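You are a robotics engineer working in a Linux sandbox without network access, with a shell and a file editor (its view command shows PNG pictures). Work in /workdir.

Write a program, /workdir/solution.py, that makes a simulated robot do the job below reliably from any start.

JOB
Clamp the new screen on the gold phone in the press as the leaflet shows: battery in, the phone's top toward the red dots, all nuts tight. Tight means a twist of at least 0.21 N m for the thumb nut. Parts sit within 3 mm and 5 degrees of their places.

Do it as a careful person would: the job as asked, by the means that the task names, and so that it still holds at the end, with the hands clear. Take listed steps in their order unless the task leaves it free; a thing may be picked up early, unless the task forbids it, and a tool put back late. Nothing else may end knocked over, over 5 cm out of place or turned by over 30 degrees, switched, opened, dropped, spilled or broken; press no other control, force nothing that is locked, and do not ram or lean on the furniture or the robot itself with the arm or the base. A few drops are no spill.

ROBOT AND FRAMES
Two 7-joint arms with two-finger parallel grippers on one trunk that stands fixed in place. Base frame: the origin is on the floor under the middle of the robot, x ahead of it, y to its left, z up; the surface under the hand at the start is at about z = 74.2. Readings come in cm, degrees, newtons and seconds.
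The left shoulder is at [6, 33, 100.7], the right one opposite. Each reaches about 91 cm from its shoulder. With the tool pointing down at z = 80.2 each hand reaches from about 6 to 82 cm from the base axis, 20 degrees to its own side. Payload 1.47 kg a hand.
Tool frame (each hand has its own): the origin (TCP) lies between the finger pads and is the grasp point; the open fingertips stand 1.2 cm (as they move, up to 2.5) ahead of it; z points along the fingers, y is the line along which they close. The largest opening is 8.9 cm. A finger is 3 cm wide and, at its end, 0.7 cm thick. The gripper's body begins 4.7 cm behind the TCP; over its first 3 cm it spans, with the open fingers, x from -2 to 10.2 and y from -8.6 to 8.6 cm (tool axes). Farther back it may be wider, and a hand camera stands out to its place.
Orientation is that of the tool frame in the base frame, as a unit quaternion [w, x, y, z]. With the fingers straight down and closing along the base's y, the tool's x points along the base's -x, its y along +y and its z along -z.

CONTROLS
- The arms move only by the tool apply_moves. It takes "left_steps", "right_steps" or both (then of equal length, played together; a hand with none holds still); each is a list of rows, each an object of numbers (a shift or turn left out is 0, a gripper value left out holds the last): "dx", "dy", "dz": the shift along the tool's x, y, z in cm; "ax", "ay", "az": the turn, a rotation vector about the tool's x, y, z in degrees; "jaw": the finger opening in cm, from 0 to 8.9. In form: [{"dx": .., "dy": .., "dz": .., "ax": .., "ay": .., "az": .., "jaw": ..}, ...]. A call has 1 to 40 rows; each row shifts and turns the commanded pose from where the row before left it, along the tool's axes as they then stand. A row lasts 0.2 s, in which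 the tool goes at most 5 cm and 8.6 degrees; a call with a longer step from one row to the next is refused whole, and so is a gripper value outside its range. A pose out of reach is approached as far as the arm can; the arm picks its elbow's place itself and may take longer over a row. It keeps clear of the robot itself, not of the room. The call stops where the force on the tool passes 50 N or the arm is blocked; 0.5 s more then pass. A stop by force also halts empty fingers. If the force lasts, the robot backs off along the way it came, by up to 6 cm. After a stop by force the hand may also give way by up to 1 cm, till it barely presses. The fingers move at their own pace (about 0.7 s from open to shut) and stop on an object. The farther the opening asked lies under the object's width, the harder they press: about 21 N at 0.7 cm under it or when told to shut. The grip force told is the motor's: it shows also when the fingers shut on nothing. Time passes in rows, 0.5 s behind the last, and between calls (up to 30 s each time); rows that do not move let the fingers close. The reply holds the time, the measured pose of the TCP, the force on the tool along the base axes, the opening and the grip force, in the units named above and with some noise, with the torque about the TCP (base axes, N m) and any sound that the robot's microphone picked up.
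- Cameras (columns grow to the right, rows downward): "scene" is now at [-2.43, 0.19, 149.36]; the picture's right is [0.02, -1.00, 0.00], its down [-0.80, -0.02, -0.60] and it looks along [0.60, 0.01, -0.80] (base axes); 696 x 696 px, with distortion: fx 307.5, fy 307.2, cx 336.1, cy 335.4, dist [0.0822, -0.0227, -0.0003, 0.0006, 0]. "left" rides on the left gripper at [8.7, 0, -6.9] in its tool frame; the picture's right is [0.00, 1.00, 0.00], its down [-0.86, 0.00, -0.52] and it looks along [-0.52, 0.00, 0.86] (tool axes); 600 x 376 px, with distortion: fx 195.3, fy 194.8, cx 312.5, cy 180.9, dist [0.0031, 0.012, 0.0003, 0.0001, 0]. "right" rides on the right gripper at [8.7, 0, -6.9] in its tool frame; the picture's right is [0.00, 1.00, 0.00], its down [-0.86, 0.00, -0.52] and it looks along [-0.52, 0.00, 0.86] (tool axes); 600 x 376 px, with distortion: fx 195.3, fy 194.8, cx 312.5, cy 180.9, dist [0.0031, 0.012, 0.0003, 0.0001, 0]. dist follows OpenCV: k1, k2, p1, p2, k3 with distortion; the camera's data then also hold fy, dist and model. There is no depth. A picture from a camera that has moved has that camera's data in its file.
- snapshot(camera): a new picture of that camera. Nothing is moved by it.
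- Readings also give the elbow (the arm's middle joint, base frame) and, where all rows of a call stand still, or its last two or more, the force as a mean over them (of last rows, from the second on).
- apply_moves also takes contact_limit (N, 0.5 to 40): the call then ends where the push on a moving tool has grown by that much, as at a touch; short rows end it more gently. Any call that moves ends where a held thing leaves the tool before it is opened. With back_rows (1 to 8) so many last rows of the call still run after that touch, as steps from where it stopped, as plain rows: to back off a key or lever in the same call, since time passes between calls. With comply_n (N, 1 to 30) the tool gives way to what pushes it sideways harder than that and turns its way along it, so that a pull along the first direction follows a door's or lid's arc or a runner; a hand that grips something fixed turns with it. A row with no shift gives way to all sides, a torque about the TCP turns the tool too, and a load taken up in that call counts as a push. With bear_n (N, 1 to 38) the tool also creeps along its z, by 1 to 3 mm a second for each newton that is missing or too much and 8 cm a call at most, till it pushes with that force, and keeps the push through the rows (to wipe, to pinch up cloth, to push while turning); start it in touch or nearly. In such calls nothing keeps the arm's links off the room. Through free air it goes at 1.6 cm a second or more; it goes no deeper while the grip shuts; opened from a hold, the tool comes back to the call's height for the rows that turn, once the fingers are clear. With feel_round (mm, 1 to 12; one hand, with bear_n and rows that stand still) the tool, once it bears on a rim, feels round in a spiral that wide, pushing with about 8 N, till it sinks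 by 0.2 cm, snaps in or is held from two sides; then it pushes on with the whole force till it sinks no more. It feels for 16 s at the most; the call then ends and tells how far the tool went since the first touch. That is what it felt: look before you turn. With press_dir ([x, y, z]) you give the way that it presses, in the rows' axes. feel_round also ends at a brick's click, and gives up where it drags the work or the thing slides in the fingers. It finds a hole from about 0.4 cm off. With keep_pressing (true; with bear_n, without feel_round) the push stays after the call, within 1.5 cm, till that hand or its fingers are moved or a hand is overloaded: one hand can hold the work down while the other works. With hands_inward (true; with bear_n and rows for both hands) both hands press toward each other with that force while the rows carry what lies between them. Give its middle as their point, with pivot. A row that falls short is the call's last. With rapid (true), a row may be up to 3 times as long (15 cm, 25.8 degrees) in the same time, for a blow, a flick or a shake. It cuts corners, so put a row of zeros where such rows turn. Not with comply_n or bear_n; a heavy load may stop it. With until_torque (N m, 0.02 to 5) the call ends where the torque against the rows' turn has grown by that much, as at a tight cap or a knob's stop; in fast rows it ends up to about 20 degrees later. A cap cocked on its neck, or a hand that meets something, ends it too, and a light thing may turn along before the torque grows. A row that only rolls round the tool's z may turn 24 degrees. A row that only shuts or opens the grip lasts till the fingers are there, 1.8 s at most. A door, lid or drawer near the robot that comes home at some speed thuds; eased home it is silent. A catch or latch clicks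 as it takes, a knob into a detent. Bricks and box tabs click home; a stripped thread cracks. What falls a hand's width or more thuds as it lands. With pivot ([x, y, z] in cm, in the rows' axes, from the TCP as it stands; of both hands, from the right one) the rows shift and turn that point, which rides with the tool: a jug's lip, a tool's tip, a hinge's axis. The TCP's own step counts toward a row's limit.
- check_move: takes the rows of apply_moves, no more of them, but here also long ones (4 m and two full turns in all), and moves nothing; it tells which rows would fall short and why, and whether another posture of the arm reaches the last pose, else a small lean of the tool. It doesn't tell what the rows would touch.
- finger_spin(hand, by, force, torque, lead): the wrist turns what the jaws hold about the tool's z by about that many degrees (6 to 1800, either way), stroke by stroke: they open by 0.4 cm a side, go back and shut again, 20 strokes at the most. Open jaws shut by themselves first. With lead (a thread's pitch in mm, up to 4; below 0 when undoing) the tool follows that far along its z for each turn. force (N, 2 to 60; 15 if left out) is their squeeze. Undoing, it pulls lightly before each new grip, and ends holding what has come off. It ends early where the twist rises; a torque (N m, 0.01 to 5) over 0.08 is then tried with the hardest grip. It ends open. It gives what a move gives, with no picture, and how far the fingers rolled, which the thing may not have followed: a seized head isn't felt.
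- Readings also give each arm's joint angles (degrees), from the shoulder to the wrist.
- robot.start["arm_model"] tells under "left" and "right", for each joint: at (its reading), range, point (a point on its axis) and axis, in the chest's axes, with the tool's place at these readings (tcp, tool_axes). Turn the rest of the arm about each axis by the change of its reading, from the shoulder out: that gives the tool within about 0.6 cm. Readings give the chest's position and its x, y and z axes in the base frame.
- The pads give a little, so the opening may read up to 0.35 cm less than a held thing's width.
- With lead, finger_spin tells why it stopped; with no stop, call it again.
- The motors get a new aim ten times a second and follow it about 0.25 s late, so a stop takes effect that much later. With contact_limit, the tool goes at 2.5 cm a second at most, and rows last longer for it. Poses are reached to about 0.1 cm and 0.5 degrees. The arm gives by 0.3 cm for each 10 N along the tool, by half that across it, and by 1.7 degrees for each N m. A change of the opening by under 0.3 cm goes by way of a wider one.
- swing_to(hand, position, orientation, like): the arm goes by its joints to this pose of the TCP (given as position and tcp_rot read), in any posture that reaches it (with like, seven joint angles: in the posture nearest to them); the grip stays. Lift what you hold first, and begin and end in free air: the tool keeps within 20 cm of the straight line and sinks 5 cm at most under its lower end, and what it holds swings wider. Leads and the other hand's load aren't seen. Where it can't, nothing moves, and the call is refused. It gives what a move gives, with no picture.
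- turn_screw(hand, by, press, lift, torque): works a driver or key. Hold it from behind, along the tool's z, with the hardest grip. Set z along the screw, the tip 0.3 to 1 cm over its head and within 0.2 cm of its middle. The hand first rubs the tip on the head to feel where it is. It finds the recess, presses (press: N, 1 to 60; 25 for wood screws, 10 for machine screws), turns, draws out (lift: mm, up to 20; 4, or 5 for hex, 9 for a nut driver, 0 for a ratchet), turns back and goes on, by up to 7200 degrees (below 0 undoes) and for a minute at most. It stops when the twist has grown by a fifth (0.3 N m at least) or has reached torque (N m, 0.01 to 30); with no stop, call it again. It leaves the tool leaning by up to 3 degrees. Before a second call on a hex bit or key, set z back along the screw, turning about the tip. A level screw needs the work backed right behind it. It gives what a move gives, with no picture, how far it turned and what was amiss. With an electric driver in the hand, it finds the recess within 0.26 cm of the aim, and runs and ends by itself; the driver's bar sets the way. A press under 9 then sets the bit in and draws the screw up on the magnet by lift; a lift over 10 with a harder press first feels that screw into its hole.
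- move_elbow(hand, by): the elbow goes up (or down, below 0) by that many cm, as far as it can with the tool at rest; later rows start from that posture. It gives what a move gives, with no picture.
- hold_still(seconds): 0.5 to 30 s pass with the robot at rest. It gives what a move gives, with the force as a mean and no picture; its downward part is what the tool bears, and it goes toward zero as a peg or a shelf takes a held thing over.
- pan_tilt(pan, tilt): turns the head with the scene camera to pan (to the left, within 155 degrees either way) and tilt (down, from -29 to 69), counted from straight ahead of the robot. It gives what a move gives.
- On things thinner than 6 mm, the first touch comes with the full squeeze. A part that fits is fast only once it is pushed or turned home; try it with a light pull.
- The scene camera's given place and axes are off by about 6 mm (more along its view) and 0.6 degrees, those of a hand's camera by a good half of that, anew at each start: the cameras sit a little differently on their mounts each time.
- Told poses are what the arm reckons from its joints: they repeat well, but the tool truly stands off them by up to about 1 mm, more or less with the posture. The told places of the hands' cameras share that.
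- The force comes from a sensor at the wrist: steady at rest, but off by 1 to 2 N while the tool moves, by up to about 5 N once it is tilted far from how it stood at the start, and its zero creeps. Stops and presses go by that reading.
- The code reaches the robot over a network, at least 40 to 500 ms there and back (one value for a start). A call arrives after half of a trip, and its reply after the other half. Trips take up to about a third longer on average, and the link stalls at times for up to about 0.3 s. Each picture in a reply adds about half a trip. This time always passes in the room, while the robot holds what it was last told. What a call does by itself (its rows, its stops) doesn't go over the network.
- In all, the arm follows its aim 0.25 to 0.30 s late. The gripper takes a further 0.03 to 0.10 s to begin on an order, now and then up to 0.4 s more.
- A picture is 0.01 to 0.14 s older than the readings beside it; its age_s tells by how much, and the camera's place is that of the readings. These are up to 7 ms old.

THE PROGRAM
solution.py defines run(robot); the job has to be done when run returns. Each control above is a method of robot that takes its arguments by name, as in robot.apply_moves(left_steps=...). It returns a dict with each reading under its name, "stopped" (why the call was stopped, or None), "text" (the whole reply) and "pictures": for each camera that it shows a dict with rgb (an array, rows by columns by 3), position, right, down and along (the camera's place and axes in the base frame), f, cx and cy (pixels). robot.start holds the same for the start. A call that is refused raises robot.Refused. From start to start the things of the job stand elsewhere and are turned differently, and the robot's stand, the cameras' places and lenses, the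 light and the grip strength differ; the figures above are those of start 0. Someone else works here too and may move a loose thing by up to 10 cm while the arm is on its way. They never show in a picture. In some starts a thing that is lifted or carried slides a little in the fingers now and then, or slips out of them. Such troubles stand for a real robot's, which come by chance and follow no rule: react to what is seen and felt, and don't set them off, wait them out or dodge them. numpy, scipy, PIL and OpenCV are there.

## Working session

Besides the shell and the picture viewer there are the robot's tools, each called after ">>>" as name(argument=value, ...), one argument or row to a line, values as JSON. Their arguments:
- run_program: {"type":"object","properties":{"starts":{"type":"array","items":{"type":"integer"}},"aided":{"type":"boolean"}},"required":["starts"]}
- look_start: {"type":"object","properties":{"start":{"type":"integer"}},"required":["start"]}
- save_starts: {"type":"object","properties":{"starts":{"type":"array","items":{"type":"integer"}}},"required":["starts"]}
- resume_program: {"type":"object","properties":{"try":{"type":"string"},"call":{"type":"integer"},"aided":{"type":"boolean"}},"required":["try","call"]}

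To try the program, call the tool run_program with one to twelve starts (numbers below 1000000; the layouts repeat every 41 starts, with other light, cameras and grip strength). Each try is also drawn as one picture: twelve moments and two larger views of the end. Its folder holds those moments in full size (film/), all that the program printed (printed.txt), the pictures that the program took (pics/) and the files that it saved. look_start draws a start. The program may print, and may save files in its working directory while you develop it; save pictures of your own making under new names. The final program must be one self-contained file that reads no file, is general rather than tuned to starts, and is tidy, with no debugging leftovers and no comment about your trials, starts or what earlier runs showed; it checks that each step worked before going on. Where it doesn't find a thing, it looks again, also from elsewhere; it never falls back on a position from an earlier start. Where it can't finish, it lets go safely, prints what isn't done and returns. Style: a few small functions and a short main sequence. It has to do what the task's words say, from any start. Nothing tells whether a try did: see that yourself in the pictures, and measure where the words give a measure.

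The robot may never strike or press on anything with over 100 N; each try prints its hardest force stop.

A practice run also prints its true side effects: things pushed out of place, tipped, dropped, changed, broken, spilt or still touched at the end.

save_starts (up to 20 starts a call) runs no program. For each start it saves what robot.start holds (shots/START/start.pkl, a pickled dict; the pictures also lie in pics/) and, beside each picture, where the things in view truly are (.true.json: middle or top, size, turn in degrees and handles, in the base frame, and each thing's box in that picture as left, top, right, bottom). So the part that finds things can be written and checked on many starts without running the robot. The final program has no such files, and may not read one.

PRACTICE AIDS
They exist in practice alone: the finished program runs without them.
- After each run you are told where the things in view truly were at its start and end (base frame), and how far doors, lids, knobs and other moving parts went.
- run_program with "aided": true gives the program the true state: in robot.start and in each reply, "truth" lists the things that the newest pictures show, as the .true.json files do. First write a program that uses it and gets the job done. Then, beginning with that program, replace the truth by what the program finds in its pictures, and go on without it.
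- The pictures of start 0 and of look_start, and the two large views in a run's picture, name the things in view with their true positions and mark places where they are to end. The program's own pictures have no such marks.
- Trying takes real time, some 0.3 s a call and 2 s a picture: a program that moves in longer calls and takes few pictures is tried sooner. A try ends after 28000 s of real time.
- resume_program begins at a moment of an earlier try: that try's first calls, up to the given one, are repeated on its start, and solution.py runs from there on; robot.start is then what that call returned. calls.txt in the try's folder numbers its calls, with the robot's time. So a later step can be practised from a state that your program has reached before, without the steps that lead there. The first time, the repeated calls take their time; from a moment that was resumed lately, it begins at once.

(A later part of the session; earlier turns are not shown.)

```bash
cd /workdir && cat src/c_vision.py src/d_arm.py
```

```text
# ---------------------------------------------------------------- seeing

class View:
    """A hand camera's picture with the camera's and the tool's pose, and the boxes that hide things in it."""

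    def __init__(self, picture, camera, tool, blinds, gains):
        self.picture, self.camera, self.tool, self.blinds = picture, camera, tool, list(blinds)
        self.rgb = (picture["rgb"] * gains).astype(np.float32)

    def project(self, points):
        p, local = self.picture, carry(inv(self.camera), points)
        x, y = np.clip(local[:, :2] / np.maximum(local[:, 2:], 0.1), -4, 4).T
        (k1, k2, p1, p2, k3), r2 = p["dist"], x * x + y * y
        scale = 1 + r2 * (k1 + r2 * (k2 + r2 * k3))
        return np.column_stack([p["f"] * (x * scale + 2 * p1 * x * y + p2 * (r2 + 2 * x * x)) + p["cx"],
                                p["fy"] * (y * scale + p1 * (r2 + 2 * y * y) + 2 * p2 * x * y) + p["cy"]])

    def colours(self, pixels):
        """The colours at a 2-D array of pixel places."""
        return cv2.remap(self.rgb, pixels.astype(np.float32), None, cv2.INTER_CUBIC, borderMode=cv2.BORDER_REPLICATE)

    def shows(self, points, blinds=()):
        pixels, size = self.project(points), np.array(self.rgb.shape[1::-1])
        inside = ((pixels > 4) & (pixels < size - 5)).all(1)
        return inside & ~screened(points, self.camera[:3, 3], [*self.blinds, *blinds])


def white_balance(rgb):
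    """Gains that make the bench, the largest pale surface in view, grey."""
    pixels = rgb[::4, ::4].reshape(-1, 3).astype(float)
    pale = pixels[(np.ptp(pixels, axis=1) < 0.3 * pixels.max(1)) & (pixels.min(1) > 70) & (pixels.max(1) < 245)]
    grey = np.median(pale, axis=0) if len(pale) else np.ones(3)
    return grey.mean() / grey


class Edges:
    """For each of a shape's edge points in view, the strongest edge of the picture within reach pixels of it."""

    def __init__(self, view, shape, pose, reach, blinds=()):
        points, normals = carry(pose, shape.edges[:, :3]), shape.edges[:, 3:5] @ pose[:3, :2].T
        facing = shape.edges[:, 7] != np.where(((points - view.camera[:3, 3]) * normals).sum(1) > 0, NEAR, FAR)
        pixels = view.project(points)
        along = view.project(points + 0.02 * np.cross(pose[:3, 2], normals)) - pixels
        across = along[:, ::-1] * [1, -1] / (norm(along, axis=1)[:, None] + 1e-9)
        across *= np.sign(((view.project(points + 0.02 * normals) - pixels) * across).sum(1))[:, None]
        steps = np.arange(-reach - 1, reach + 1.1, 0.25)
        profile = view.colours(pixels[:, None] + steps[:, None] * across[:, None])
        fall, mix = profile[:, :-8] - profile[:, 8:], shape.edges[:, 5].astype(int)
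        strength = np.where(mix[:, None] == ANY, norm(fall, axis=2) / 1.7,
                            (fall * MIXES[mix][:, None]).sum(2) * shape.edges[:, 6:7])
        best = strength.argmax(1)
        peak = np.clip(best, 1, strength.shape[1] - 2)
        before, top, after = (strength[np.arange(len(best)), peak + k] for k in (-1, 0, 1))
        shift = steps[peak + 4] + 0.125 * np.clip((before - after) / (before - 2 * top + after - 1e-9), -1, 1)
        shown = facing & view.shows(points, blinds)
        real = shown & (best == peak) & (top > 8)
        self.view, self.expected = view, max(shown.sum(), 0.6 * facing.sum())
        self.points, self.across = shape.edges[real, :3], across[real]
        self.pixels = pixels[real] + shift[real, None] * self.across

    def misses(self, pose):
        """How many pixels the shape's edges lie off those of the picture if it has this pose."""
        return ((self.view.project(carry(pose, self.points)) - self.pixels) * self.across).sum(1)


def soften(misses, scale):
    return scale * np.arctan(misses / scale)


def fit(views, shape, guess, spread, blinds=(), yaw=0.0, reaches=(4, 3, 2, 1.5)):
    """The pose near the guess that fits the edges best, and the share of the shape's edges that agree with it.

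    spread tells how far the guess may be off in x, y, z, yaw, pitch and roll, in its own axes turned by yaw."""
    def moved(change):
        return guess @ frame(yaw=yaw) @ frame(*change * spread) @ frame(yaw=-yaw)

    def misses(change):
        pose = moved(change)
        return np.concatenate([edges.misses(pose) for edges in found])

    change = np.zeros(6)
    for reach in reaches:
        found = [Edges(view, shape, moved(change), reach, blinds) for view in views]
        if len(misses(change)) < 12:
            return guess, 0.0
        change = least_squares(lambda c: np.r_[soften(misses(c), reach / 2), 0.6 * c], change, max_nfev=10).x
    return moved(change), (abs(misses(change)) < 0.8).sum() / sum(edges.expected for edges in found)


def match(view, shape, plane, span, yaws, cell):
    """Maps, over a patch of a plane, of how well the shape's marks show there, and at which yaw they do best."""
    rim = int((norm(shape.size[:2]) / 2 + 1.5) / cell)
    xs, ys = ((np.arange(-rim, round(2 * s / cell) + rim + 1) * cell - s) for s in span)
    grid = np.stack(np.meshgrid(xs, ys, [0.0], indexing="ij"), -1).reshape(-1, 3)
    top = view.colours(view.project(carry(plane, grid)).reshape(len(xs), len(ys), 2))
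    rows, columns, contrasts = len(xs) - 2 * rim, len(ys) - 2 * rim, {}

    def contrast(mix, sign, step):
        if (mix, sign, step) not in contrasts:
            inner, outer = np.roll(top, step, (0, 1)), np.roll(top, (-step[0], -step[1]), (0, 1))
            fall = norm(inner - outer, axis=2) / 1.7 if mix == ANY else sign * (inner - outer) @ MIXES[mix]
            level = (inner + outer).mean(2) + 30
            contrasts[mix, sign, step] = np.clip(fall / level / FULL_CONTRAST[mix], -0.5, 1).astype(np.float32)
        return contrasts[mix, sign, step]

    best, best_yaw = np.zeros((rows, columns), np.float32), np.zeros((rows, columns))
    for yaw in yaws:
        turn, score = frame(yaw=yaw)[:2, :2].T, np.ones_like(best)
        for mark in shape.marks:
            mark, total = mark[mark[:, 7] != NEAR], np.zeros_like(best)
            places = np.rint(mark[:, :2] @ turn / cell).astype(int) + rim
            steps = np.rint(mark[:, 3:5] @ turn * max(1.2, 0.2 / cell)).astype(int)
            for (i, j), step, (mix, sign) in zip(places, steps, mark[:, 5:7].astype(int)):
                total += contrast(mix, sign, tuple(step))[i:i + rows, j:j + columns]
            score *= np.maximum(total / len(mark), 0)
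        best_yaw[score > best], best = yaw, np.maximum(best, score)
    return best ** (1 / len(shape.marks)), best_yaw


def detect(view, shape, plane, span, turn=180, cell=0.2, count=1):
    """The best places for the shape within span and turn of a pose, as (score, pose), the best first."""
    turn = min(turn, shape.period / 2)
    score, yaw = match(view, shape, plane, span, np.arange(-turn, turn + 1, 3), cell)
    found = []
    while len(found) < count and score.max() > 0.3:
        i, j = np.unravel_index(score.argmax(), score.shape)
        found.append((float(score[i, j]), plane @ frame(i * cell - span[0], j * cell - span[1], 0, yaw[i, j])))
        cv2.circle(score, (int(j), int(i)), int(0.8 * shape.size[1] / cell), 0, -1)
    return found


# ---------------------------------------------------------------- the arms

DOWN = frame(roll=180)
OPEN = 8.9
STEP, TURN_STEP = 0.1, 0.573


class Trouble(Exception):
    """A step did not work."""


def tips(width):
    """How far the fingertips stand ahead of the TCP at this opening."""
    return np.sqrt(5.5 ** 2 - (width / 2 - 0.9) ** 2) - 2.99


@functools.cache
def hand_boxes(width):
    """The fingers, their links, the body, the wrist and, last, the camera, in the tool's frame."""
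    tip, y = tips(width), width / 2
    fingers = [box((-1.5, 1.5), (side * y, side * (y + thick)), (tip - end, tip - start)) for side in (1, -1)
               for thick, start, end in ((0.7, 0, 0.9), (1.4, 0.9, 4), (3.2, 4, 6.5), (4.3, 6.5, 10))]
    return fingers + [box((-2.2, 2.2), (-5.2, 5.2), (-8, -4.7)), box((-5.5, 4), (-5.2, 5.2), (-18, -8)),
                      box((-7, 7), (-7, 7), (-32, -18)), box((2, 11.2), (-1.6, 1.6), (-11, -6.2))]


def hand_at(x, y, z, yaw=0.0, tilt=0.0):
    """A tool pose with the fingers down, leaning by tilt toward the camera's side, which lies at yaw."""
    return frame(x, y, z, yaw, -tilt) @ DOWN


def raised(pose, by):
    return frame(z=by) @ pose


class Arm:
    """One arm with its camera. Poses are counted from origin, which is the press as this arm reckons it."""

    def __init__(self, robot, side):
        self.robot, self.side, self.sign = robot, side, 1 if side == "left" else -1
        self.origin, self.mount_error, self.gains = np.eye(4), np.eye(4), np.ones(3)
        model = robot.start["arm_model"][side]
        chest = pose_of(np.transpose(robot.start["chest axes"]), robot.start["chest position"])
        self.points, self.axes = carry(chest, model["point"]), model["axis"] @ chest[:3, :3].T
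        self.rest, self.limits = np.array(model["at"]), np.array(model["range"])
        self.rest_tool = chest @ pose_of(np.transpose(model["tool_axes"]), model["tcp"])
        self.read(robot.start)
        self.told_aim = self.told

    def read(self, reply):
        turn = Rotation.from_quat(np.roll(reply[self.side + "_tcp_rot"], -1))
        self.told = pose_of(turn.as_matrix(), reply[self.side + "_position"])
        self.width, self.joints = reply[self.side + "_grip_width"], np.array(reply[self.side + "_joint angles"])
        self.reply = reply

    @property
    def pose(self):
        return inv(self.origin) @ self.told

    @property
    def aim(self):
        return inv(self.origin) @ self.told_aim

    def bearing(self, pose):
        """The direction from the shoulder to a pose."""
        x, y, _ = pose[:3, 3] - carry(inv(self.origin), self.points[0])
        return np.degrees(np.arctan2(y, x))

    def forward(self, angles):
        """The tool's pose in the base frame, and a point and the direction of each joint's axis."""
        pose, points, axes = np.eye(4), [], []
        for point, axis, angle in zip(self.points, self.axes, np.radians(angles - self.rest)):
            points.append(carry(pose, point))
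            axes.append(pose[:3, :3] @ axis)
            turn = np.eye(4)
            turn[:3, :3] = cv2.Rodrigues(axis * angle)[0]
            turn[:3, 3] = point - turn[:3, :3] @ point
            pose = pose @ turn
        return pose @ self.rest_tool, np.array(points), np.array(axes)

    def posture(self, pose):
        """The joint angles that reach the pose with the elbow up and some way to spare, or None."""
        goal, bearing, free = self.origin @ pose, self.bearing(pose), [0, 1, 3, 4, 5, 6]
        angles = np.array([-self.sign * bearing, 30, 0, 95, 0, 55, self.sign * wrap(yaw_of(pose) - bearing)])
        for _ in range(25):
            tool, points, axes = self.forward(angles)
            error = np.r_[goal[:3, 3] - tool[:3, 3], 30 * cv2.Rodrigues(goal[:3, :3] @ tool[:3, :3].T)[0].ravel()]
            if abs(error).max() < 0.05:
                spare = np.minimum(angles - self.limits[:, 0], self.limits[:, 1] - angles)
                return angles if (spare > [10, 10, 10, 2, 10, 10, 20]).all() and angles[3] > 38 else None
            slopes = np.c_[np.cross(axes, tool[:3, 3] - points), 30 * axes].T[:, free]
            change = np.linalg.solve(slopes.T @ slopes + np.eye(6), slopes.T @ error)
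            angles[free] += np.degrees(change) / max(1, abs(change).max() / 0.5)
        return None

    def call(self, control, **arguments):
        """Runs one of the robot's controls and tells why it was stopped, if it was."""
        try:
            self.read(getattr(self.robot, control)(**arguments))
        except self.robot.Refused as refusal:
            raise Trouble(f"{control} was refused: {refusal}") from refusal
        if self.reply["stopped"] or control != "apply_moves" or "bear_n" in arguments:
            self.told_aim = self.told
        return self.reply["stopped"]

    def play(self, rows, **limits):
        return self.call("apply_moves", **{self.side + "_steps": rows}, **limits)

    def glide(self, poses, **limits):
        """Goes through the poses, one row each; tells why it was stopped, if it was."""
        for first in range(0, len(poses), 40):
            rows = []
            for pose in poses[first:first + 40]:
                step = inv(self.aim) @ pose
                row = np.round([*step[:3, 3], *turn_of(step)], 2)
                rows.append(dict(zip(("dx", "dy", "dz", "ax", "ay", "az"), row.tolist())))
                self.told_aim = self.told_aim @ pose_of(rotation_by(row[3:]), row[:3])
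            if self.play(rows, **limits):
                return self.reply["stopped"]
        return None

    def between(self, start, end, step=2.5):
        """Poses along a straight line; the hand turns the way that keeps the wrist off its stop."""
        yaws = [self.bearing(p) + wrap(yaw_of(p) - self.bearing(p)) for p in (start, end)]
        leans = [turn_of(frame(yaw=-yaw) @ p @ DOWN) for yaw, p in zip(yaws, (start, end))]
        turn = abs(yaws[1] - yaws[0]) + norm(leans[1] - leans[0])
        count = int(max(norm(end[:3, 3] - start[:3, 3]) / step - 0.01, turn / 8)) + 1
        return [frame(*place, yaw) @ pose_of(rotation_by(lean), 0) @ DOWN for place, yaw, lean in zip(
            *(np.linspace(*ends, count + 1)[1:] for ends in ((start[:3, 3], end[:3, 3]), yaws, leans)))]

    def move(self, pose, step=1.0):
        if self.glide(self.between(self.aim, pose, step)):
            raise Trouble(self.reply["stopped"])

    def align(self, pose):
        """Goes as near to the pose as the steps allow in which the arm takes its aim."""
        for _ in range(3):
            shift = np.round((pose - self.pose)[:3, 3] / STEP * 0.92) * STEP
            turn = np.round(turn_of(pose @ inv(self.pose)) / TURN_STEP * 0.8) * TURN_STEP
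            if not shift[:2].any() and not turn.any() and abs(shift[2]) < 0.15:
                return
            self.move(pose_of(rotation_by(turn) @ self.aim[:3, :3], self.aim[:3, 3] + shift))

    def lower(self, *stages, limit=3):
        """Sinks straight down to each (height of the TCP, row length) in turn; tells whether it touched something."""
        poses = [self.aim]
        for height, step in stages:
            if height < poses[-1][2, 3]:
                poses += self.between(poses[-1], raised(poses[-1], height - poses[-1][2, 3]), step)
        return bool(self.glide(poses[1:], contact_limit=limit))

    def swing(self, pose):
        angles, goal = self.posture(pose), self.origin @ pose
        if angles is None:
            raise Trouble(f"the {self.side} arm cannot reach a place")
        self.call("swing_to", hand=self.side, position=goal[:3, 3].tolist(), like=angles.tolist(),
                  orientation=np.roll(Rotation.from_matrix(goal[:3, :3]).as_quat(), 1).tolist())

    def jaw(self, width):
        self.play([{"jaw": float(np.clip(width, 0, OPEN))}, {}])

    def look(self):
        picture = self.robot.snapshot(camera=self.side)["pictures"][self.side]
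        camera = pose_of(np.column_stack([picture[axis] for axis in ("right", "down", "along")]), picture["position"])
        hand = carry_boxes(self.pose, hand_boxes(round(self.width, 1))[:-1])
        return View(picture, inv(self.origin) @ camera @ self.mount_error, self.pose, hand, self.gains)
```

```bash
cd /workdir && cat src/e_bench.py src/f_plan.py
```

```text
# ---------------------------------------------------------------- getting about the bench

class Thing:
    """A part on the bench; merit tells how surely it was seen."""

    def __init__(self, shape, pose, merit=1.0):
        self.shape, self.pose, self.merit = shape, pose, merit

    @property
    def boxes(self):
        return self.shape.boxes(self.pose)


class Bench:
    """The arms, the parts that lie loose and those that are in the press."""

    def __init__(self, robot):
        self.left, self.right = self.arms = Arm(robot, "left"), Arm(robot, "right")
        self.loose, self.placed = [], []

    def boxes(self, *but):
        things = [thing for thing in self.placed + self.loose if thing not in but]
        return np.array(ROOM + PRESS_PARTS + [b for thing in things for b in thing.boxes])


def home(arm):
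    return inv(arm.origin) @ hand_at(38, 31 * arm.sign, 102)


def route(arm, goal, body, obstacles):
    """The lowest way over to the goal on which the body, given in the tool's frame, stays clear."""
    start = arm.aim

    def clearance(pose):
        return gap(carry_boxes(pose, body), obstacles)

    def at_height(pose, height):
        return raised(pose, max(0.0, height - pose[2, 3]))

    needed = min(0.3, clearance(start), clearance(goal)) - 0.1
    nearer = [frame(-10) @ start, frame(-10) @ goal]
    for height, corners in itertools.product((4, 8, 11, 14, 18, 22, 27), ([], nearer[:1], nearer[1:], nearer)):
        stops = [at_height(pose, height) for pose in (start, *corners, goal)]
        across = [pose for a, b in zip(stops, stops[1:]) for pose in arm.between(a, b)]
        upright = arm.between(start, stops[0]), arm.between(stops[-1], goal)
        least = min(0.8, clearance(stops[0]), clearance(stops[-1])) - 0.05
        if (least > 0.3 and all(clearance(pose) > least and arm.posture(pose) is not None for pose in across)
                and all(clearance(pose) > needed for pose in upright[0] + upright[1])):
            return upright[0] + across + upright[1]
    raise Trouble(f"no free way for the {arm.side} hand")


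def travel(bench, arm, goal, thing=None, held=None):
    """Takes the hand, with the thing that it holds at the pose held, to the goal; the other hand makes room."""
    for other in bench.arms:
        if other is not arm and apart(other.pose, home(other)) > 2:
            travel(bench, other, home(other))
    body = hand_boxes(round(arm.width, 1)) + (thing.shape.boxes(held) if thing else [])
    if arm.glide(route(arm, goal, body, bench.boxes(thing))):
        raise Trouble(arm.reply["stopped"])
    if norm((arm.pose - goal)[:3, 3]) > 0.6:
        raise Trouble(f"the {arm.side} hand fell short")


# ---------------------------------------------------------------- finding the press and the parts

def find_press(bench):
    """Makes the press, as seen from afar, the origin of both arms."""
    for arm in bench.arms:
        arm.swing(home(arm))
        arm.gains = white_balance(arm.look().picture["rgb"])
    for arm, y in itertools.product(bench.arms, (14, 0)):
        arm.swing(hand_at(52, y * arm.sign, 102, 0, 25))
        view = arm.look()
        for _, pose in detect(view, PRESS, frame(60, 5, 75.4), (18, 26), count=3):
            pose, quality = fit([view], PRESS, pose, (1, 1, 0.3, 3, 0.01, 0.01))
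            if quality > 0.5:
                bench.left.origin = bench.right.origin = frame(*pose[:3, 3], yaw_of(pose))
                return
        arm.swing(home(arm))
    raise Trouble("the press was not found")


def solve_mount(arm, sightings, press, z_spread):
    """Fits the camera's mount error and the press's pose to the press's edges in several views."""
    cameras = [edges.view.camera for edges in sightings]

    def misses(x):
        for edges, camera in zip(sightings, cameras):
            edges.view.camera = camera @ frame(*x[:6])
        pixels = np.concatenate([edges.misses(press @ frame(*x[6:])) for edges in sightings])
        return np.r_[soften(pixels, scale), x[8] / z_spread, 0.5 * x]

    x = np.zeros(10)
    for scale in (50, 1):
        x = least_squares(misses, x).x
    if np.median(abs(misses(x))) > 0.5:
        raise Trouble(f"the {arm.side} camera could not be set by the press")
    arm.mount_error, shift = arm.mount_error @ frame(*x[:6]), press @ frame(*x[6:])
    arm.origin = arm.origin @ shift
    for edges in sightings:
        edges.view.camera = inv(shift) @ edges.view.camera


def calibrate(bench, arm):
    """Looks at the press from several sides and touches its plate, so that hand and camera agree on where it is."""
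    sightings, bearing = [], arm.bearing(np.eye(4))
    x, y = carry(frame(yaw=bearing), (-5, 0, 0))[:2]
    for z, turn, tilt in ((24, 0, 20), (14, -110, 0), (14, -40, 0), (14, 40, 0), (14, 110, 0)):
        travel(bench, arm, hand_at(x, y, z, bearing + turn, tilt))
        view = arm.look()
        for _, pose in detect(view, PRESS, np.eye(4), (2.5, 2.5), 6, 0.15):
            pose, quality = fit([view], PRESS, pose, (0.5, 0.5, 0.7, 2, 0.7, 0.7), PRESS_PARTS[2:], reaches=(6, 4, 3, 2))
            if quality > 0.4:
                sightings.append(Edges(view, PRESS, pose, 1.5, PRESS_PARTS[2:]))
    if len(sightings) < 4:
        raise Trouble(f"the {arm.side} camera does not see the press")
    solve_mount(arm, sightings, np.eye(4), 0.1)
    arm.jaw(0)
    travel(bench, arm, hand_at(-7.2, 4.6 * arm.sign, tips(0) + 2))
    if not arm.lower((tips(0) + 0.8, 0.4), (tips(0) - 1, 0.1)):
        raise Trouble("the press's plate was not felt")
    solve_mount(arm, sightings, frame(z=arm.pose[2, 3] - tips(0)), 0.001)
    arm.move(raised(arm.aim, 9), 2.5)
    arm.jaw(OPEN)


def column(shape, pose):
    """A thing's boxes drawn up into the air over it."""
    boxes = carry_boxes(frame(z=1.5), shape.boxes(pose))
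    boxes[:, 3, 2] += 1.5
    return boxes


def spot(bench, view, shape, level, span):
    """The things of a shape that the view shows at a level, round the place under the camera."""
    eye, things = view.camera[:3, 3], []
    fixed = ROOM + PRESS_PARTS[:2] + [b for thing in bench.placed for b in thing.boxes]
    for score, pose in detect(view, shape, frame(eye[0], eye[1], level + shape.height), span, count=NEEDED[shape] + 4):
        pose, quality = fit([view], shape, pose, (0.5, 0.5, 0.1, 3, 0.01, 0.01), fixed, reaches=(2, 1.5))
        if quality > 0.55 and gap(column(shape, pose), fixed) > -0.7:
            nearness = (30 / norm(pose[:3, 3] - eye)) ** 0.3
            things.append(Thing(shape, pose, score * quality * nearness * (0.5 if shape is PLATE else 1)))
    return things


def take_stock(bench, view, span=(27, 27)):
    """Adds what the view shows to the loose things; of sightings that overlap, the surest counts."""
    missing = {shape: count - sum(thing.shape is shape for thing in bench.placed) for shape, count in NEEDED.items()}
    seen = [thing for shape in NEEDED if missing[shape]
            for thing in spot(bench, view, shape, TRAY if shape in FLATS else (MAT + TABLE) / 2, span)]
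    seen, bench.loose = sorted(seen + bench.loose, key=lambda thing: -thing.merit), []
    for thing in seen:
        if missing[thing.shape] and all(gap(column(thing.shape, thing.pose), column(other.shape, other.pose)) > -0.7
                                        for other in bench.loose):
            bench.loose.append(thing)
            missing[thing.shape] -= 1


def survey(bench):
    bench.loose = []
    for arm, spots in ((bench.right, ((-22, -12), (-22, -34), (-2, -36), (0, -16))), (bench.left, ((-22, 8), (0, 4), (-4, 24)))):
        for x, y in spots:
            travel(bench, arm, hand_at(x, y, 22, 0, 25))
            take_stock(bench, arm.look())


# ---------------------------------------------------------------- choosing a grip

# For each shape: (direction of the tool's x, place on the part, width, depth of the fingertips, cost).
HOLDS = {STOP: [(0, 0, 0, 2.4, 1.5, 0), (90, 0, 0.3, 7.4, 1.5, 1)],
         PAD: [(0, 0, 0, 5.84, 0.42, 0)], PHONE: [(0, 0, 0, 5.84, 0.5, 0)], PLATE: [(0, 0, 0, 5.84, 0.8, 0)],
         SCREEN: [(0, 0, 0, 5.84, 0.35, 0)], BATTERY: [(0, 0, 0, 3.35, 0.3, 0)],
         BAR: [(0, 0, 0, 2.0, 0.95, 0), (0, 1.5, 0, 2.0, 0.95, 1), (0, -1.5, 0, 2.0, 0.95, 1)],
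         BUFFER: [(yaw, 0, 0, 1.92, 0.8, 0) for yaw in range(0, 180, 15)],
         NUT: [(yaw, 0, 0, 2.76, 1.15, 0) for yaw in range(0, 180, 15)]}
HOVER = 5.0


class Grip:
    """A way to hold a part: the tool's pose in the part's frame, the part's width, and the opening to come with."""

    def __init__(self, hold, side, tilt, room):
        yaw, x, y, self.width, self.depth, cost = hold
        self.yaw, self.tilt, self.opening = yaw + side, tilt, min(OPEN, self.width + 2 * room)
        toward_corner = np.clip(tilt / 16, -0.9, 0.9)
        height = (1.5 - abs(toward_corner)) * abs(np.sin(np.radians(tilt))) - self.depth
        self.pose = hand_at(x, y, height, self.yaw, tilt) @ frame(toward_corner, 0, -tips(self.width))
        self.cost = cost + abs(tilt) / 8 + (tilt < 0) + 3 * (0.8 - room)


def grips_for(shape):
    tilts = (0, 8, 16, 24, 32, -10, -20)
    return [Grip(*choice) for choice in itertools.product(HOLDS[shape], (0, 180), tilts, (0.8, 0.35))]


def awkwardness(arm, tool):
    """How far the wrist is turned from its middle, as a cost."""
    return (wrap(yaw_of(tool) - arm.bearing(tool) / 2) / 110) ** 2


def workable(arm, tool, width, obstacles, rise=HOVER):
    """Whether the hand, opened this wide, can come straight down to the tool pose."""
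    poses = [raised(tool, height) for height in (0, rise / 2, rise)]
    return (arm.posture(poses[0]) is not None and arm.posture(poses[2]) is not None
            and all(gap(carry_boxes(pose, hand_boxes(width)), obstacles) > 0.12 for pose in poses))


def ways_to_take(bench, thing, pose, grips):
    """The arms and grips that can take the thing at this pose, the best first."""
    obstacles = bench.boxes(thing)
    ways = sorted(itertools.product(bench.arms, grips), key=lambda way: way[1].cost + awkwardness(
        way[0], pose @ way[1].pose) + 0.3 * (way[0] is not (bench.left if pose[1, 3] > -4 else bench.right)))
    return (way for way in ways if workable(way[0], pose @ way[1].pose, way[1].opening, obstacles))


def best_turn(bench, arm, thing, grip, place, period):
    """The place, turned by the multiple of period that suits the hand best; None if none suits it."""
    obstacles = bench.boxes(thing, *(other for other in bench.placed if other.shape in FLATS))
    turned = sorted((place @ frame(yaw=yaw) for yaw in range(0, 360, period or 15)),
                    key=lambda pose: awkwardness(arm, pose @ grip.pose))
    return next((pose for pose in turned if workable(arm, pose @ grip.pose, grip.width + 0.8, obstacles)), None)


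def direct_way(bench, thing, pose, seat):
    """The arm, grip and seat's pose with which the thing goes from this pose to its seat, or None."""
    grips = [grip for grip in grips_for(thing.shape) if abs(grip.tilt) <= (0 if thing.shape is NUT else 16)]
    for arm, grip in itertools.islice(ways_to_take(bench, thing, pose, grips), 40):
        goal = best_turn(bench, arm, thing, grip, seat, thing.shape.period)
        if goal is not None:
            return arm, grip, goal
    return None


def free_spots(bench, thing):
    """Places on the bench where the thing can be put down to be gripped anew, the roomiest first."""
    obstacles, reach = bench.boxes(thing), thing.shape.size[0] / 2 + 1
    spots = [frame(x, y, TABLE + thing.shape.height) for x in (-20, -24) for y in range(-16, 17, 4)]
    spots += [frame(x, y, MAT + thing.shape.height) for x in (-4, 0, 4, 8) for y in (-15, -19, -23)]
    room = [gap([box((-reach, reach), (-reach, reach), (-1, 1), spot)], obstacles) for spot in spots]
    ranks = sorted(range(len(spots)), key=lambda i: apart(spots[i], frame(-8, -8)) / 20 - room[i])
    return [spots[i] for i in ranks if room[i] > 0.5]


def plan(bench, thing, seat):
    """An arm, a grip, a goal and whether that is the seat; if not, it is a spot from which the seat can be reached."""
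    way = direct_way(bench, thing, thing.pose, seat)
    if way:
        return *way, True
    for arm, grip in itertools.islice(ways_to_take(bench, thing, thing.pose, grips_for(thing.shape)), 6):
        for spot, yaw in itertools.product(free_spots(bench, thing)[:6], (0, 45, -45, 90, -90)):
            goal = spot @ frame(yaw=arm.bearing(spot) + yaw - grip.yaw)
            if workable(arm, goal @ grip.pose, grip.opening, bench.boxes(thing)) and direct_way(bench, thing, goal, seat):
                return arm, grip, goal, False
    raise Trouble(f"no grip reaches the {thing.shape.name}")
```

```bash
cd /workdir && cat src/g_steps.py dev/hooks.py dev/build.py dev/r.py
```

```text
# ---------------------------------------------------------------- taking and placing

SEARCH = [(0, 0), (0, 0), (0.1, 0), (-0.1, 0), (0, 0.1), (0, -0.1), (0.1, 0.1), (-0.1, -0.1), (0.1, -0.1), (-0.1, 0.1)]


def level(pose):
    return frame(*pose[:3, 3], yaw_of(pose))


def find_again(bench, views, thing, span):
    """Corrects the thing's pose by close views; raises if it no longer lies about there."""
    blinds, best = bench.boxes(thing), (thing.pose, 0.0)
    for _, guess in detect(views[-1], thing.shape, level(thing.pose), (span, span), 9, 0.1):
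        best = fit(views, thing.shape, guess, (0.4, 0.4, 0.2, 3, 1.5, 1.5), blinds)
    if best[1] < 0.5:
        bench.loose.remove(thing)
        take_stock(bench, views[0], (14, 16))
        raise Trouble(f"the {thing.shape.name} is not where it was seen")
    thing.pose = best[0]


def take(bench, arm, thing, grip):
    """Grips the thing and lifts it a little; gives its pose in the tool's frame."""
    def over(height):
        return raised(level(thing.pose) @ grip.pose, height)

    arm.jaw(min(OPEN, grip.width + 3.5))
    travel(bench, arm, over(HOVER))
    views = [arm.look()]
    find_again(bench, views, thing, 1.5)
    arm.move(over(HOVER))
    arm.jaw(grip.opening)
    if arm.lower((over(grip.depth + 0.5)[2, 3], 0.5), limit=5):
        raise Trouble(f"something is in the way to the {thing.shape.name}")
    find_again(bench, views + [arm.look()], thing, 0.6)
    arm.align(over(grip.depth + 0.4))
    if arm.lower((over(0)[2, 3], 0.2)):
        arm.move(raised(arm.aim, 0.1 + tips(grip.width) - tips(grip.opening)))
    arm.jaw(grip.width - 0.8)
    off = inv(arm.pose) @ (thing.pose if thing.shape.period else level(thing.pose)) @ grip.pose
    if not -0.5 < arm.width - grip.width < 0.25:
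        raise Trouble(f"the fingers did not get the {thing.shape.name}")
    arm.move(raised(arm.aim, 2), 0.5)
    return frame(off[0, 3], 0, off[2, 3], pitch=turn_of(off)[1]) @ inv(grip.pose)


def in_hand(view, thing, held, grip):
    """The held thing's pose in the tool's frame, as the view shows it."""
    pose, quality = fit([view], thing.shape, view.tool @ held, (0.3, 0.01, 0.04, 0.05, 0.7, 0.05), yaw=grip.yaw)
    if quality < 0.5:
        raise Trouble(f"the {thing.shape.name} has moved in the fingers")
    return inv(view.tool) @ pose


def press_in(bench, view, blinds=()):
    """Where the view shows the press: the arm's reckoning differs a little from posture to posture."""
    blinds = [*blinds, *PRESS_PARTS[2:], *(b for thing in bench.placed for b in thing.boxes)]
    pose, quality = fit([view], PRESS, np.eye(4), (0.1, 0.1, 0.05, 0.2, 0.01, 0.01), blinds, reaches=(3, 2, 1.5))
    return pose


def let_go(arm, grip):
    arm.jaw(grip.width + 0.8)
    arm.move(raised(arm.aim, 1 + grip.depth), 0.7)


def insert(bench, arm, thing, held, grip, seat, entry):
    """Lowers the held thing into its guides, which begin entry above its seat, feeling round if it rests on them."""
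    travel(bench, arm, raised(seat, entry + 0.5) @ inv(held), thing, held)
    for offset in SEARCH:
        view = arm.look()
        held = in_hand(view, thing, held, grip)
        goal = press_in(bench, view, thing.shape.boxes(view.tool @ held)) @ frame(*offset) @ seat @ inv(held)
        arm.align(raised(goal, entry + 0.4))
        z, start = goal[2, 3], arm.aim
        touched = arm.lower((z + entry - 0.3, 0.1), (z + 0.4, 0.4), (z - 0.1, 0.1))
        if not touched or arm.pose[2, 3] - z < (0.7 if thing.shape is BATTERY else min(0.4, entry - 0.15)):
            return
        arm.move(raised(arm.aim, start[2, 3] - arm.aim[2, 3]))
    raise Trouble(f"the {thing.shape.name} does not go in")


def put_down(bench, arm, thing, held, grip, spot):
    goal = spot @ inv(held)
    travel(bench, arm, raised(goal, 1.5), thing, held)
    arm.lower((goal[2, 3] + 0.5, 0.4), (goal[2, 3] - 0.6, 0.15))
    thing.pose = level(arm.pose @ held)
    let_go(arm, grip)


def check_seat(bench, arm, thing, seat):
    """Looks whether the thing sits on its seat."""
    arm.move(raised(arm.aim, 3), 2.5)
    arm.jaw(OPEN)
    view = arm.look()
    press = press_in(bench, view, thing.shape.boxes(seat))
    blinds = PRESS_PARTS[2:] + [b for other in bench.placed if other.shape is STOP for b in other.boxes]
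    pose, quality = fit([view], thing.shape, press @ seat, (0.3, 0.3, 0.15, 2, 1, 1), blinds)
    thing.pose = inv(press) @ pose
    off = inv(seat) @ thing.pose
    if quality < 0.4 or norm(off[:3, 3]) > 0.3 or norm(turn_of(off)) > 4:
        raise Trouble(f"the {thing.shape.name} does not sit right")


def bring(bench, shape, seat, entry):
    """One trip with a loose thing of this shape; tells whether it ended on the seat."""
    if not any(thing.shape is shape for thing in bench.loose):
        survey(bench)
    thing = min((thing for thing in bench.loose if thing.shape is shape), key=lambda thing: apart(thing.pose, seat))
    arm, grip, goal, direct = plan(bench, thing, seat)
    try:
        held = take(bench, arm, thing, grip)
        if not direct:
            put_down(bench, arm, thing, held, grip, goal)
            return False
        insert(bench, arm, thing, held, grip, goal, entry)
        let_go(arm, grip)
        check_seat(bench, arm, thing, goal)
    except Trouble as trouble:
        print("Trying again:", trouble)
        if thing in bench.loose:
            bench.loose.remove(thing)
        arm.jaw(min(OPEN, grip.width + 2))
        travel(bench, arm, hand_at(arm.pose[0, 3] - 6, arm.pose[1, 3], 12, 0, 20))
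        take_stock(bench, arm.look(), (16, 18))
        return False
    bench.loose.remove(thing)
    bench.placed.append(thing)
    return True


def install(bench, shape, seat, entry):
    """Brings a loose thing of this shape to its seat."""
    if not any(bring(bench, shape, seat, entry) for _ in range(3)):
        raise Trouble(f"the {shape.name} is not in place")


def steps(bench):
    """The leaflet's steps as (shape, seat, height of the top of its guides)."""
    for side in (1, -1):
        yield STOP, frame(7.45 * side, 0, STOP_TOP, 90 * side), PIN_TOP
    yield PAD, frame(z=0.5), STOP_TOP
    yield PHONE, frame(z=1.1), STOP_TOP
    yield BATTERY, level(bench.placed[3].pose) @ frame(-0.48, -0.87, -0.1), 1.2
    for shape, top in ((SCREEN, 1.4), (PAD, 1.9), (PLATE, 2.9)):
        yield shape, frame(z=top), STOP_TOP
    for side in (1, -1):
        yield BAR, frame(3.8 * side, 0, 4.1, 90), STUD_TOP
    for x, y in STUDS:
        yield BUFFER, frame(x, y, 5.1), STUD_TOP


def run(robot):
    bench = Bench(robot)
    find_press(bench)
    for arm in bench.arms:
        calibrate(bench, arm)
    survey(bench)
    for shape, seat, guides in steps(bench):
        install(bench, shape, seat, guides - seat[2, 3] + shape.height)


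# ======================================================== DEVELOPMENT HOOKS (never in the final build)
import pickle, base64, time, sys, traceback
np.set_printoptions(precision=2, suppress=True, linewidth=170)
LOG = dict(views={}, fits=[], states=[], calls=[]); CALLS = [0]; BENCH = [None]
def show(T): return np.r_[T[:3, 3], yaw_of(T), lean_of(T)]
def pack(bench):
    return dict(arms=[(a.origin, a.mount_error, a.gains) for a in bench.arms],
                loose=[(t.shape.name, t.pose, t.merit) for t in bench.loose],
                placed=[(t.shape.name, t.pose, t.merit) for t in bench.placed])
def unpack(bench, s):
    by = {sh.name: sh for sh in NEEDED}
    for a, (o, m, g) in zip(bench.arms, s['arms']): a.origin, a.mount_error, a.gains = o, m, g
    bench.loose = [Thing(by[n], p, m) for n, p, m in s['loose']]
    bench.placed = [Thing(by[n], p, m) for n, p, m in s['placed']]
_call = Arm.call
def call(self, control, **kw):
    r = _call(self, control, **kw); CALLS[0] += 1
    f = [fr.name for fr in traceback.extract_stack()[:-1] if fr.name not in ('call', 'play', 'glide', 'run', 'wrapped', '_run')][-3:]
    rep = self.reply; s = self.side
    line = (f"#{CALLS[0]} t{rep['t']:.0f} {s[0]} {control if control != 'apply_moves' else ''}{'/'.join(f)} {show(self.pose)} w{self.width} g{rep[s + '_grasp_force']}"
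            f" F{rep[s + '_force']} T{rep[s + '_wrist_torque']}" + (f" STOP {r}" if r else ''))
    line = line.split('; the commanded')[0].replace('the force on the tool changed by as much as was asked', 'touch').replace('stopped in ', '').replace('<module>/', '').replace('install/', '').replace('bring/', '')
    LOG['calls'].append((CALLS[0], line, rep['text'], self.pose, self.joints, rep[s + '_elbow'], s))
    if r or control not in ('apply_moves', 'swing_to') or 'bear_n' in kw: print('   ', line)
    if control not in ('apply_moves', 'swing_to') or 'bear_n' in kw: print('      ', rep['text'][:400].replace('\n', ' | '))
    return r
Arm.call = call
_look = Arm.look
def look(self):
    v = _look(self); CALLS[0] += 1; v.n = CALLS[0]
    LOG['views'][v.n] = dict(side=self.side, picture={k: x for k, x in v.picture.items() if k != 'rgb'}, camera=v.camera, tool=v.tool,
                             blinds=v.blinds, gains=self.gains, width=self.width, who=sys._getframe(1).f_code.co_name)
    return v
Arm.look = look
_fit = fit
def fit(views, shape, guess, spread, blinds=(), *a, **kw):
    pose, q = _fit(views, shape, guess, spread, blinds, *a, **kw); who = sys._getframe(1).f_code.co_name
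    if who != 'spot':
        LOG['fits'].append(dict(who=who, views=[v.n for v in views], shape=shape.name, guess=guess, pose=pose, q=q, blinds=np.array(blinds, np.float32)))
        d = inv(guess) @ pose
        print(f"    fit {who} {[v.n for v in views]} {shape.name} q{q:.2f} {show(pose)[:4]} d{d[:3, 3]} {turn_of(d).round(1)}")
    return pose, q
def traced(name, after=None):
    f = globals()[name]
    def wrapped(*a, **kw):
        try: r = f(*a, **kw)
        except Trouble as e:
            print(f'  !! {name}: {e}'); raise
        if after: after(r, *a)
        return r
    globals()[name] = wrapped
def stock(r, bench, *a):
    for t in sorted(bench.loose, key=lambda t: t.shape.name): print('    stock', t.shape.name, show(t.pose)[:4], round(t.merit, 2))
traced('survey', stock)
traced('calibrate', lambda r, b, a: print('  calibrated', a.side, show(a.origin), a.mount_error[:3, 3], turn_of(a.mount_error), a.gains))
traced('plan', lambda r, b, t, *a: print('  plan', t.shape.name, show(t.pose)[:4], r[0].side, 'yaw', r[1].yaw, 'tilt', r[1].tilt, 'open', r[1].opening, '->', show(r[2])[:4], r[3]))
traced('take', lambda r, b, a, *x: print('  took', a.width, r[:3, 3]))
traced('insert', lambda r, b, a, t, *x: print('  inserted', show(a.pose)))
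_install = install
def install(bench, shape, *a):
    if len(bench.placed) > SKIP[0]:
        SKIP[0] += 1; return
    SKIP[0] += 1
    if len(bench.placed) >= UNTIL: return
    LOG['states'].append((CALLS[0], pack(bench))); pickle.dump(LOG, open('log.pkl', 'wb'))
    print(f"== step {len(bench.placed)} {shape.name} call {CALLS[0]} t {bench.left.reply['t']:.0f}/{bench.right.reply['t']:.0f} real {time.time() - T0[0]:.0f}")
    return _install(bench, shape, *a)
SKIP = [0]; T0 = [0]
_Bench = Bench
def Bench(robot):
    if RESUME: robot.start.update({k: v for k, v in RESUME['start'].items() if k not in robot.start})
    LOG['start'] = {k: robot.start[k] for k in ('arm_model', 'chest axes', 'chest position')}
    b = BENCH[0] = _Bench(robot)
    if RESUME: unpack(b, RESUME['state']); CALLS[0] = RESUME['call']
    return b
_run = run
def run(robot):
    global find_press, calibrate, survey
    T0[0] = time.time(); SKIP[0] = 0; CALLS[0] = 0
    for k in ('fits', 'states', 'calls'): LOG[k] = []
    LOG['views'] = {}
    if RESUME:
        find_press = calibrate = lambda *a: None
        real = survey
        def survey(bench):
            global survey
            survey = real
    try:
        _run(robot)
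        if EXTRA: exec(EXTRA, dict(globals(), robot=robot, bench=BENCH[0]))
    finally:
        LOG['states'].append((CALLS[0], pack(BENCH[0]))); pickle.dump(LOG, open('log.pkl', 'wb'))
        print('end call', CALLS[0], 'real', round(time.time() - T0[0]))
"""build.py [final] [resume RUN STEP] [until N] [extra FILE]"""
import sys,glob,pickle,base64
a=sys.argv[1:]
s=''.join(open(f).read().rstrip('\n')+'\n\n\n' for f in sorted(glob.glob('src/*.py'))).rstrip('\n')+'\n'
if 'final' not in a:
    r='None'
    if 'resume' in a:
        d=glob.glob(f"runs/{int(a[a.index('resume')+1]):03d}_*")[0]; L=pickle.load(open(d+'/log.pkl','rb')); k=int(a[a.index('resume')+2])
        c,st=[x for x in L['states'] if len(x[1]['placed'])==k][0]
        r=f"pickle.loads(base64.b64decode({base64.b64encode(pickle.dumps(dict(call=c,state=st,start=L['start'])))!r}))"
        print('resume',d,'call',c)
    s+=open('dev/hooks.py').read()+f"RESUME = {r}\nUNTIL = {a[a.index('until')+1] if 'until' in a else 99}\n"
    s+=f"EXTRA = {open(a[a.index('extra')+1]).read()!r}\n" if 'extra' in a else "EXTRA = None\n"
open('solution.py','w').write(s); compile(s,'solution.py','exec'); print(len(s.splitlines()),'lines')
"""helpers on a run's log"""
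exec(open('dev/t1.py').read())
BY={sh.name:sh for sh in [*NEEDED,PRESS]}
class Run:
    def __init__(s,n):
        s.d=glob.glob(f'runs/{int(n):03d}_*')[0]; s.L=pickle.load(open(s.d+'/log.pkl','rb')); s.fits=s.L['fits']
        s.files=sorted((f for f in glob.glob(s.d+'/pics/*.png') if not os.path.basename(f).startswith('000_')),key=lambda f:int(os.path.basename(f).split('_')[0]))
        s.files=dict(zip(sorted(s.L['views']),s.files[-len(s.L['views']):]))
    def view(s,n):
        m=s.L['views'][n]; p=dict(m['picture'],rgb=cv2.imread(s.files[n])[...,::-1].copy())
        v=View(p,m['camera'],m['tool'],m['blinds'],m['gains']); v.n=n; return v
    def calls(s,a,b):
        for c in s.L['calls']:
            if a<=c[0]<=b: print(c[1])
if __name__=='__main__' and len(sys.argv)>2 and sys.argv[0].endswith('/r.py'):
    R=Run(sys.argv[1]); what=sys.argv[2]; a=sys.argv[3:]
    if what=='calls': R.calls(int(a[0]),int(a[1]))
    if what=='pics':
        ims=[]
        for n in a:
            im=R.view(int(n)).picture['rgb'][...,::-1].copy(); cv2.putText(im,n,(4,368),0,.5,(255,0,255)); ims.append(im)
        if len(ims)<=2: ims=[cv2.resize(i,None,fx=1.5*(3-len(ims)),fy=1.5*(3-len(ims)),interpolation=cv2.INTER_CUBIC) for i in ims]
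        sheet(ims)
    if what=='fits':
        lo,hi=int(a[0]),int(a[1]); who=a[2].split(',') if len(a)>2 else None; size=int(a[3]) if len(a)>3 else 360
        sheet([ov(R.view(f['views'][-1]),[(BY[f['shape']],f['pose'])],maxw=size,text=f"{f['views'][-1]} {f['who']} {f['q']:.2f}",blinds=list(f['blinds']))
               for f in R.fits if lo<=f['views'][-1]<=hi and (not who or f['who'] in who)])
```

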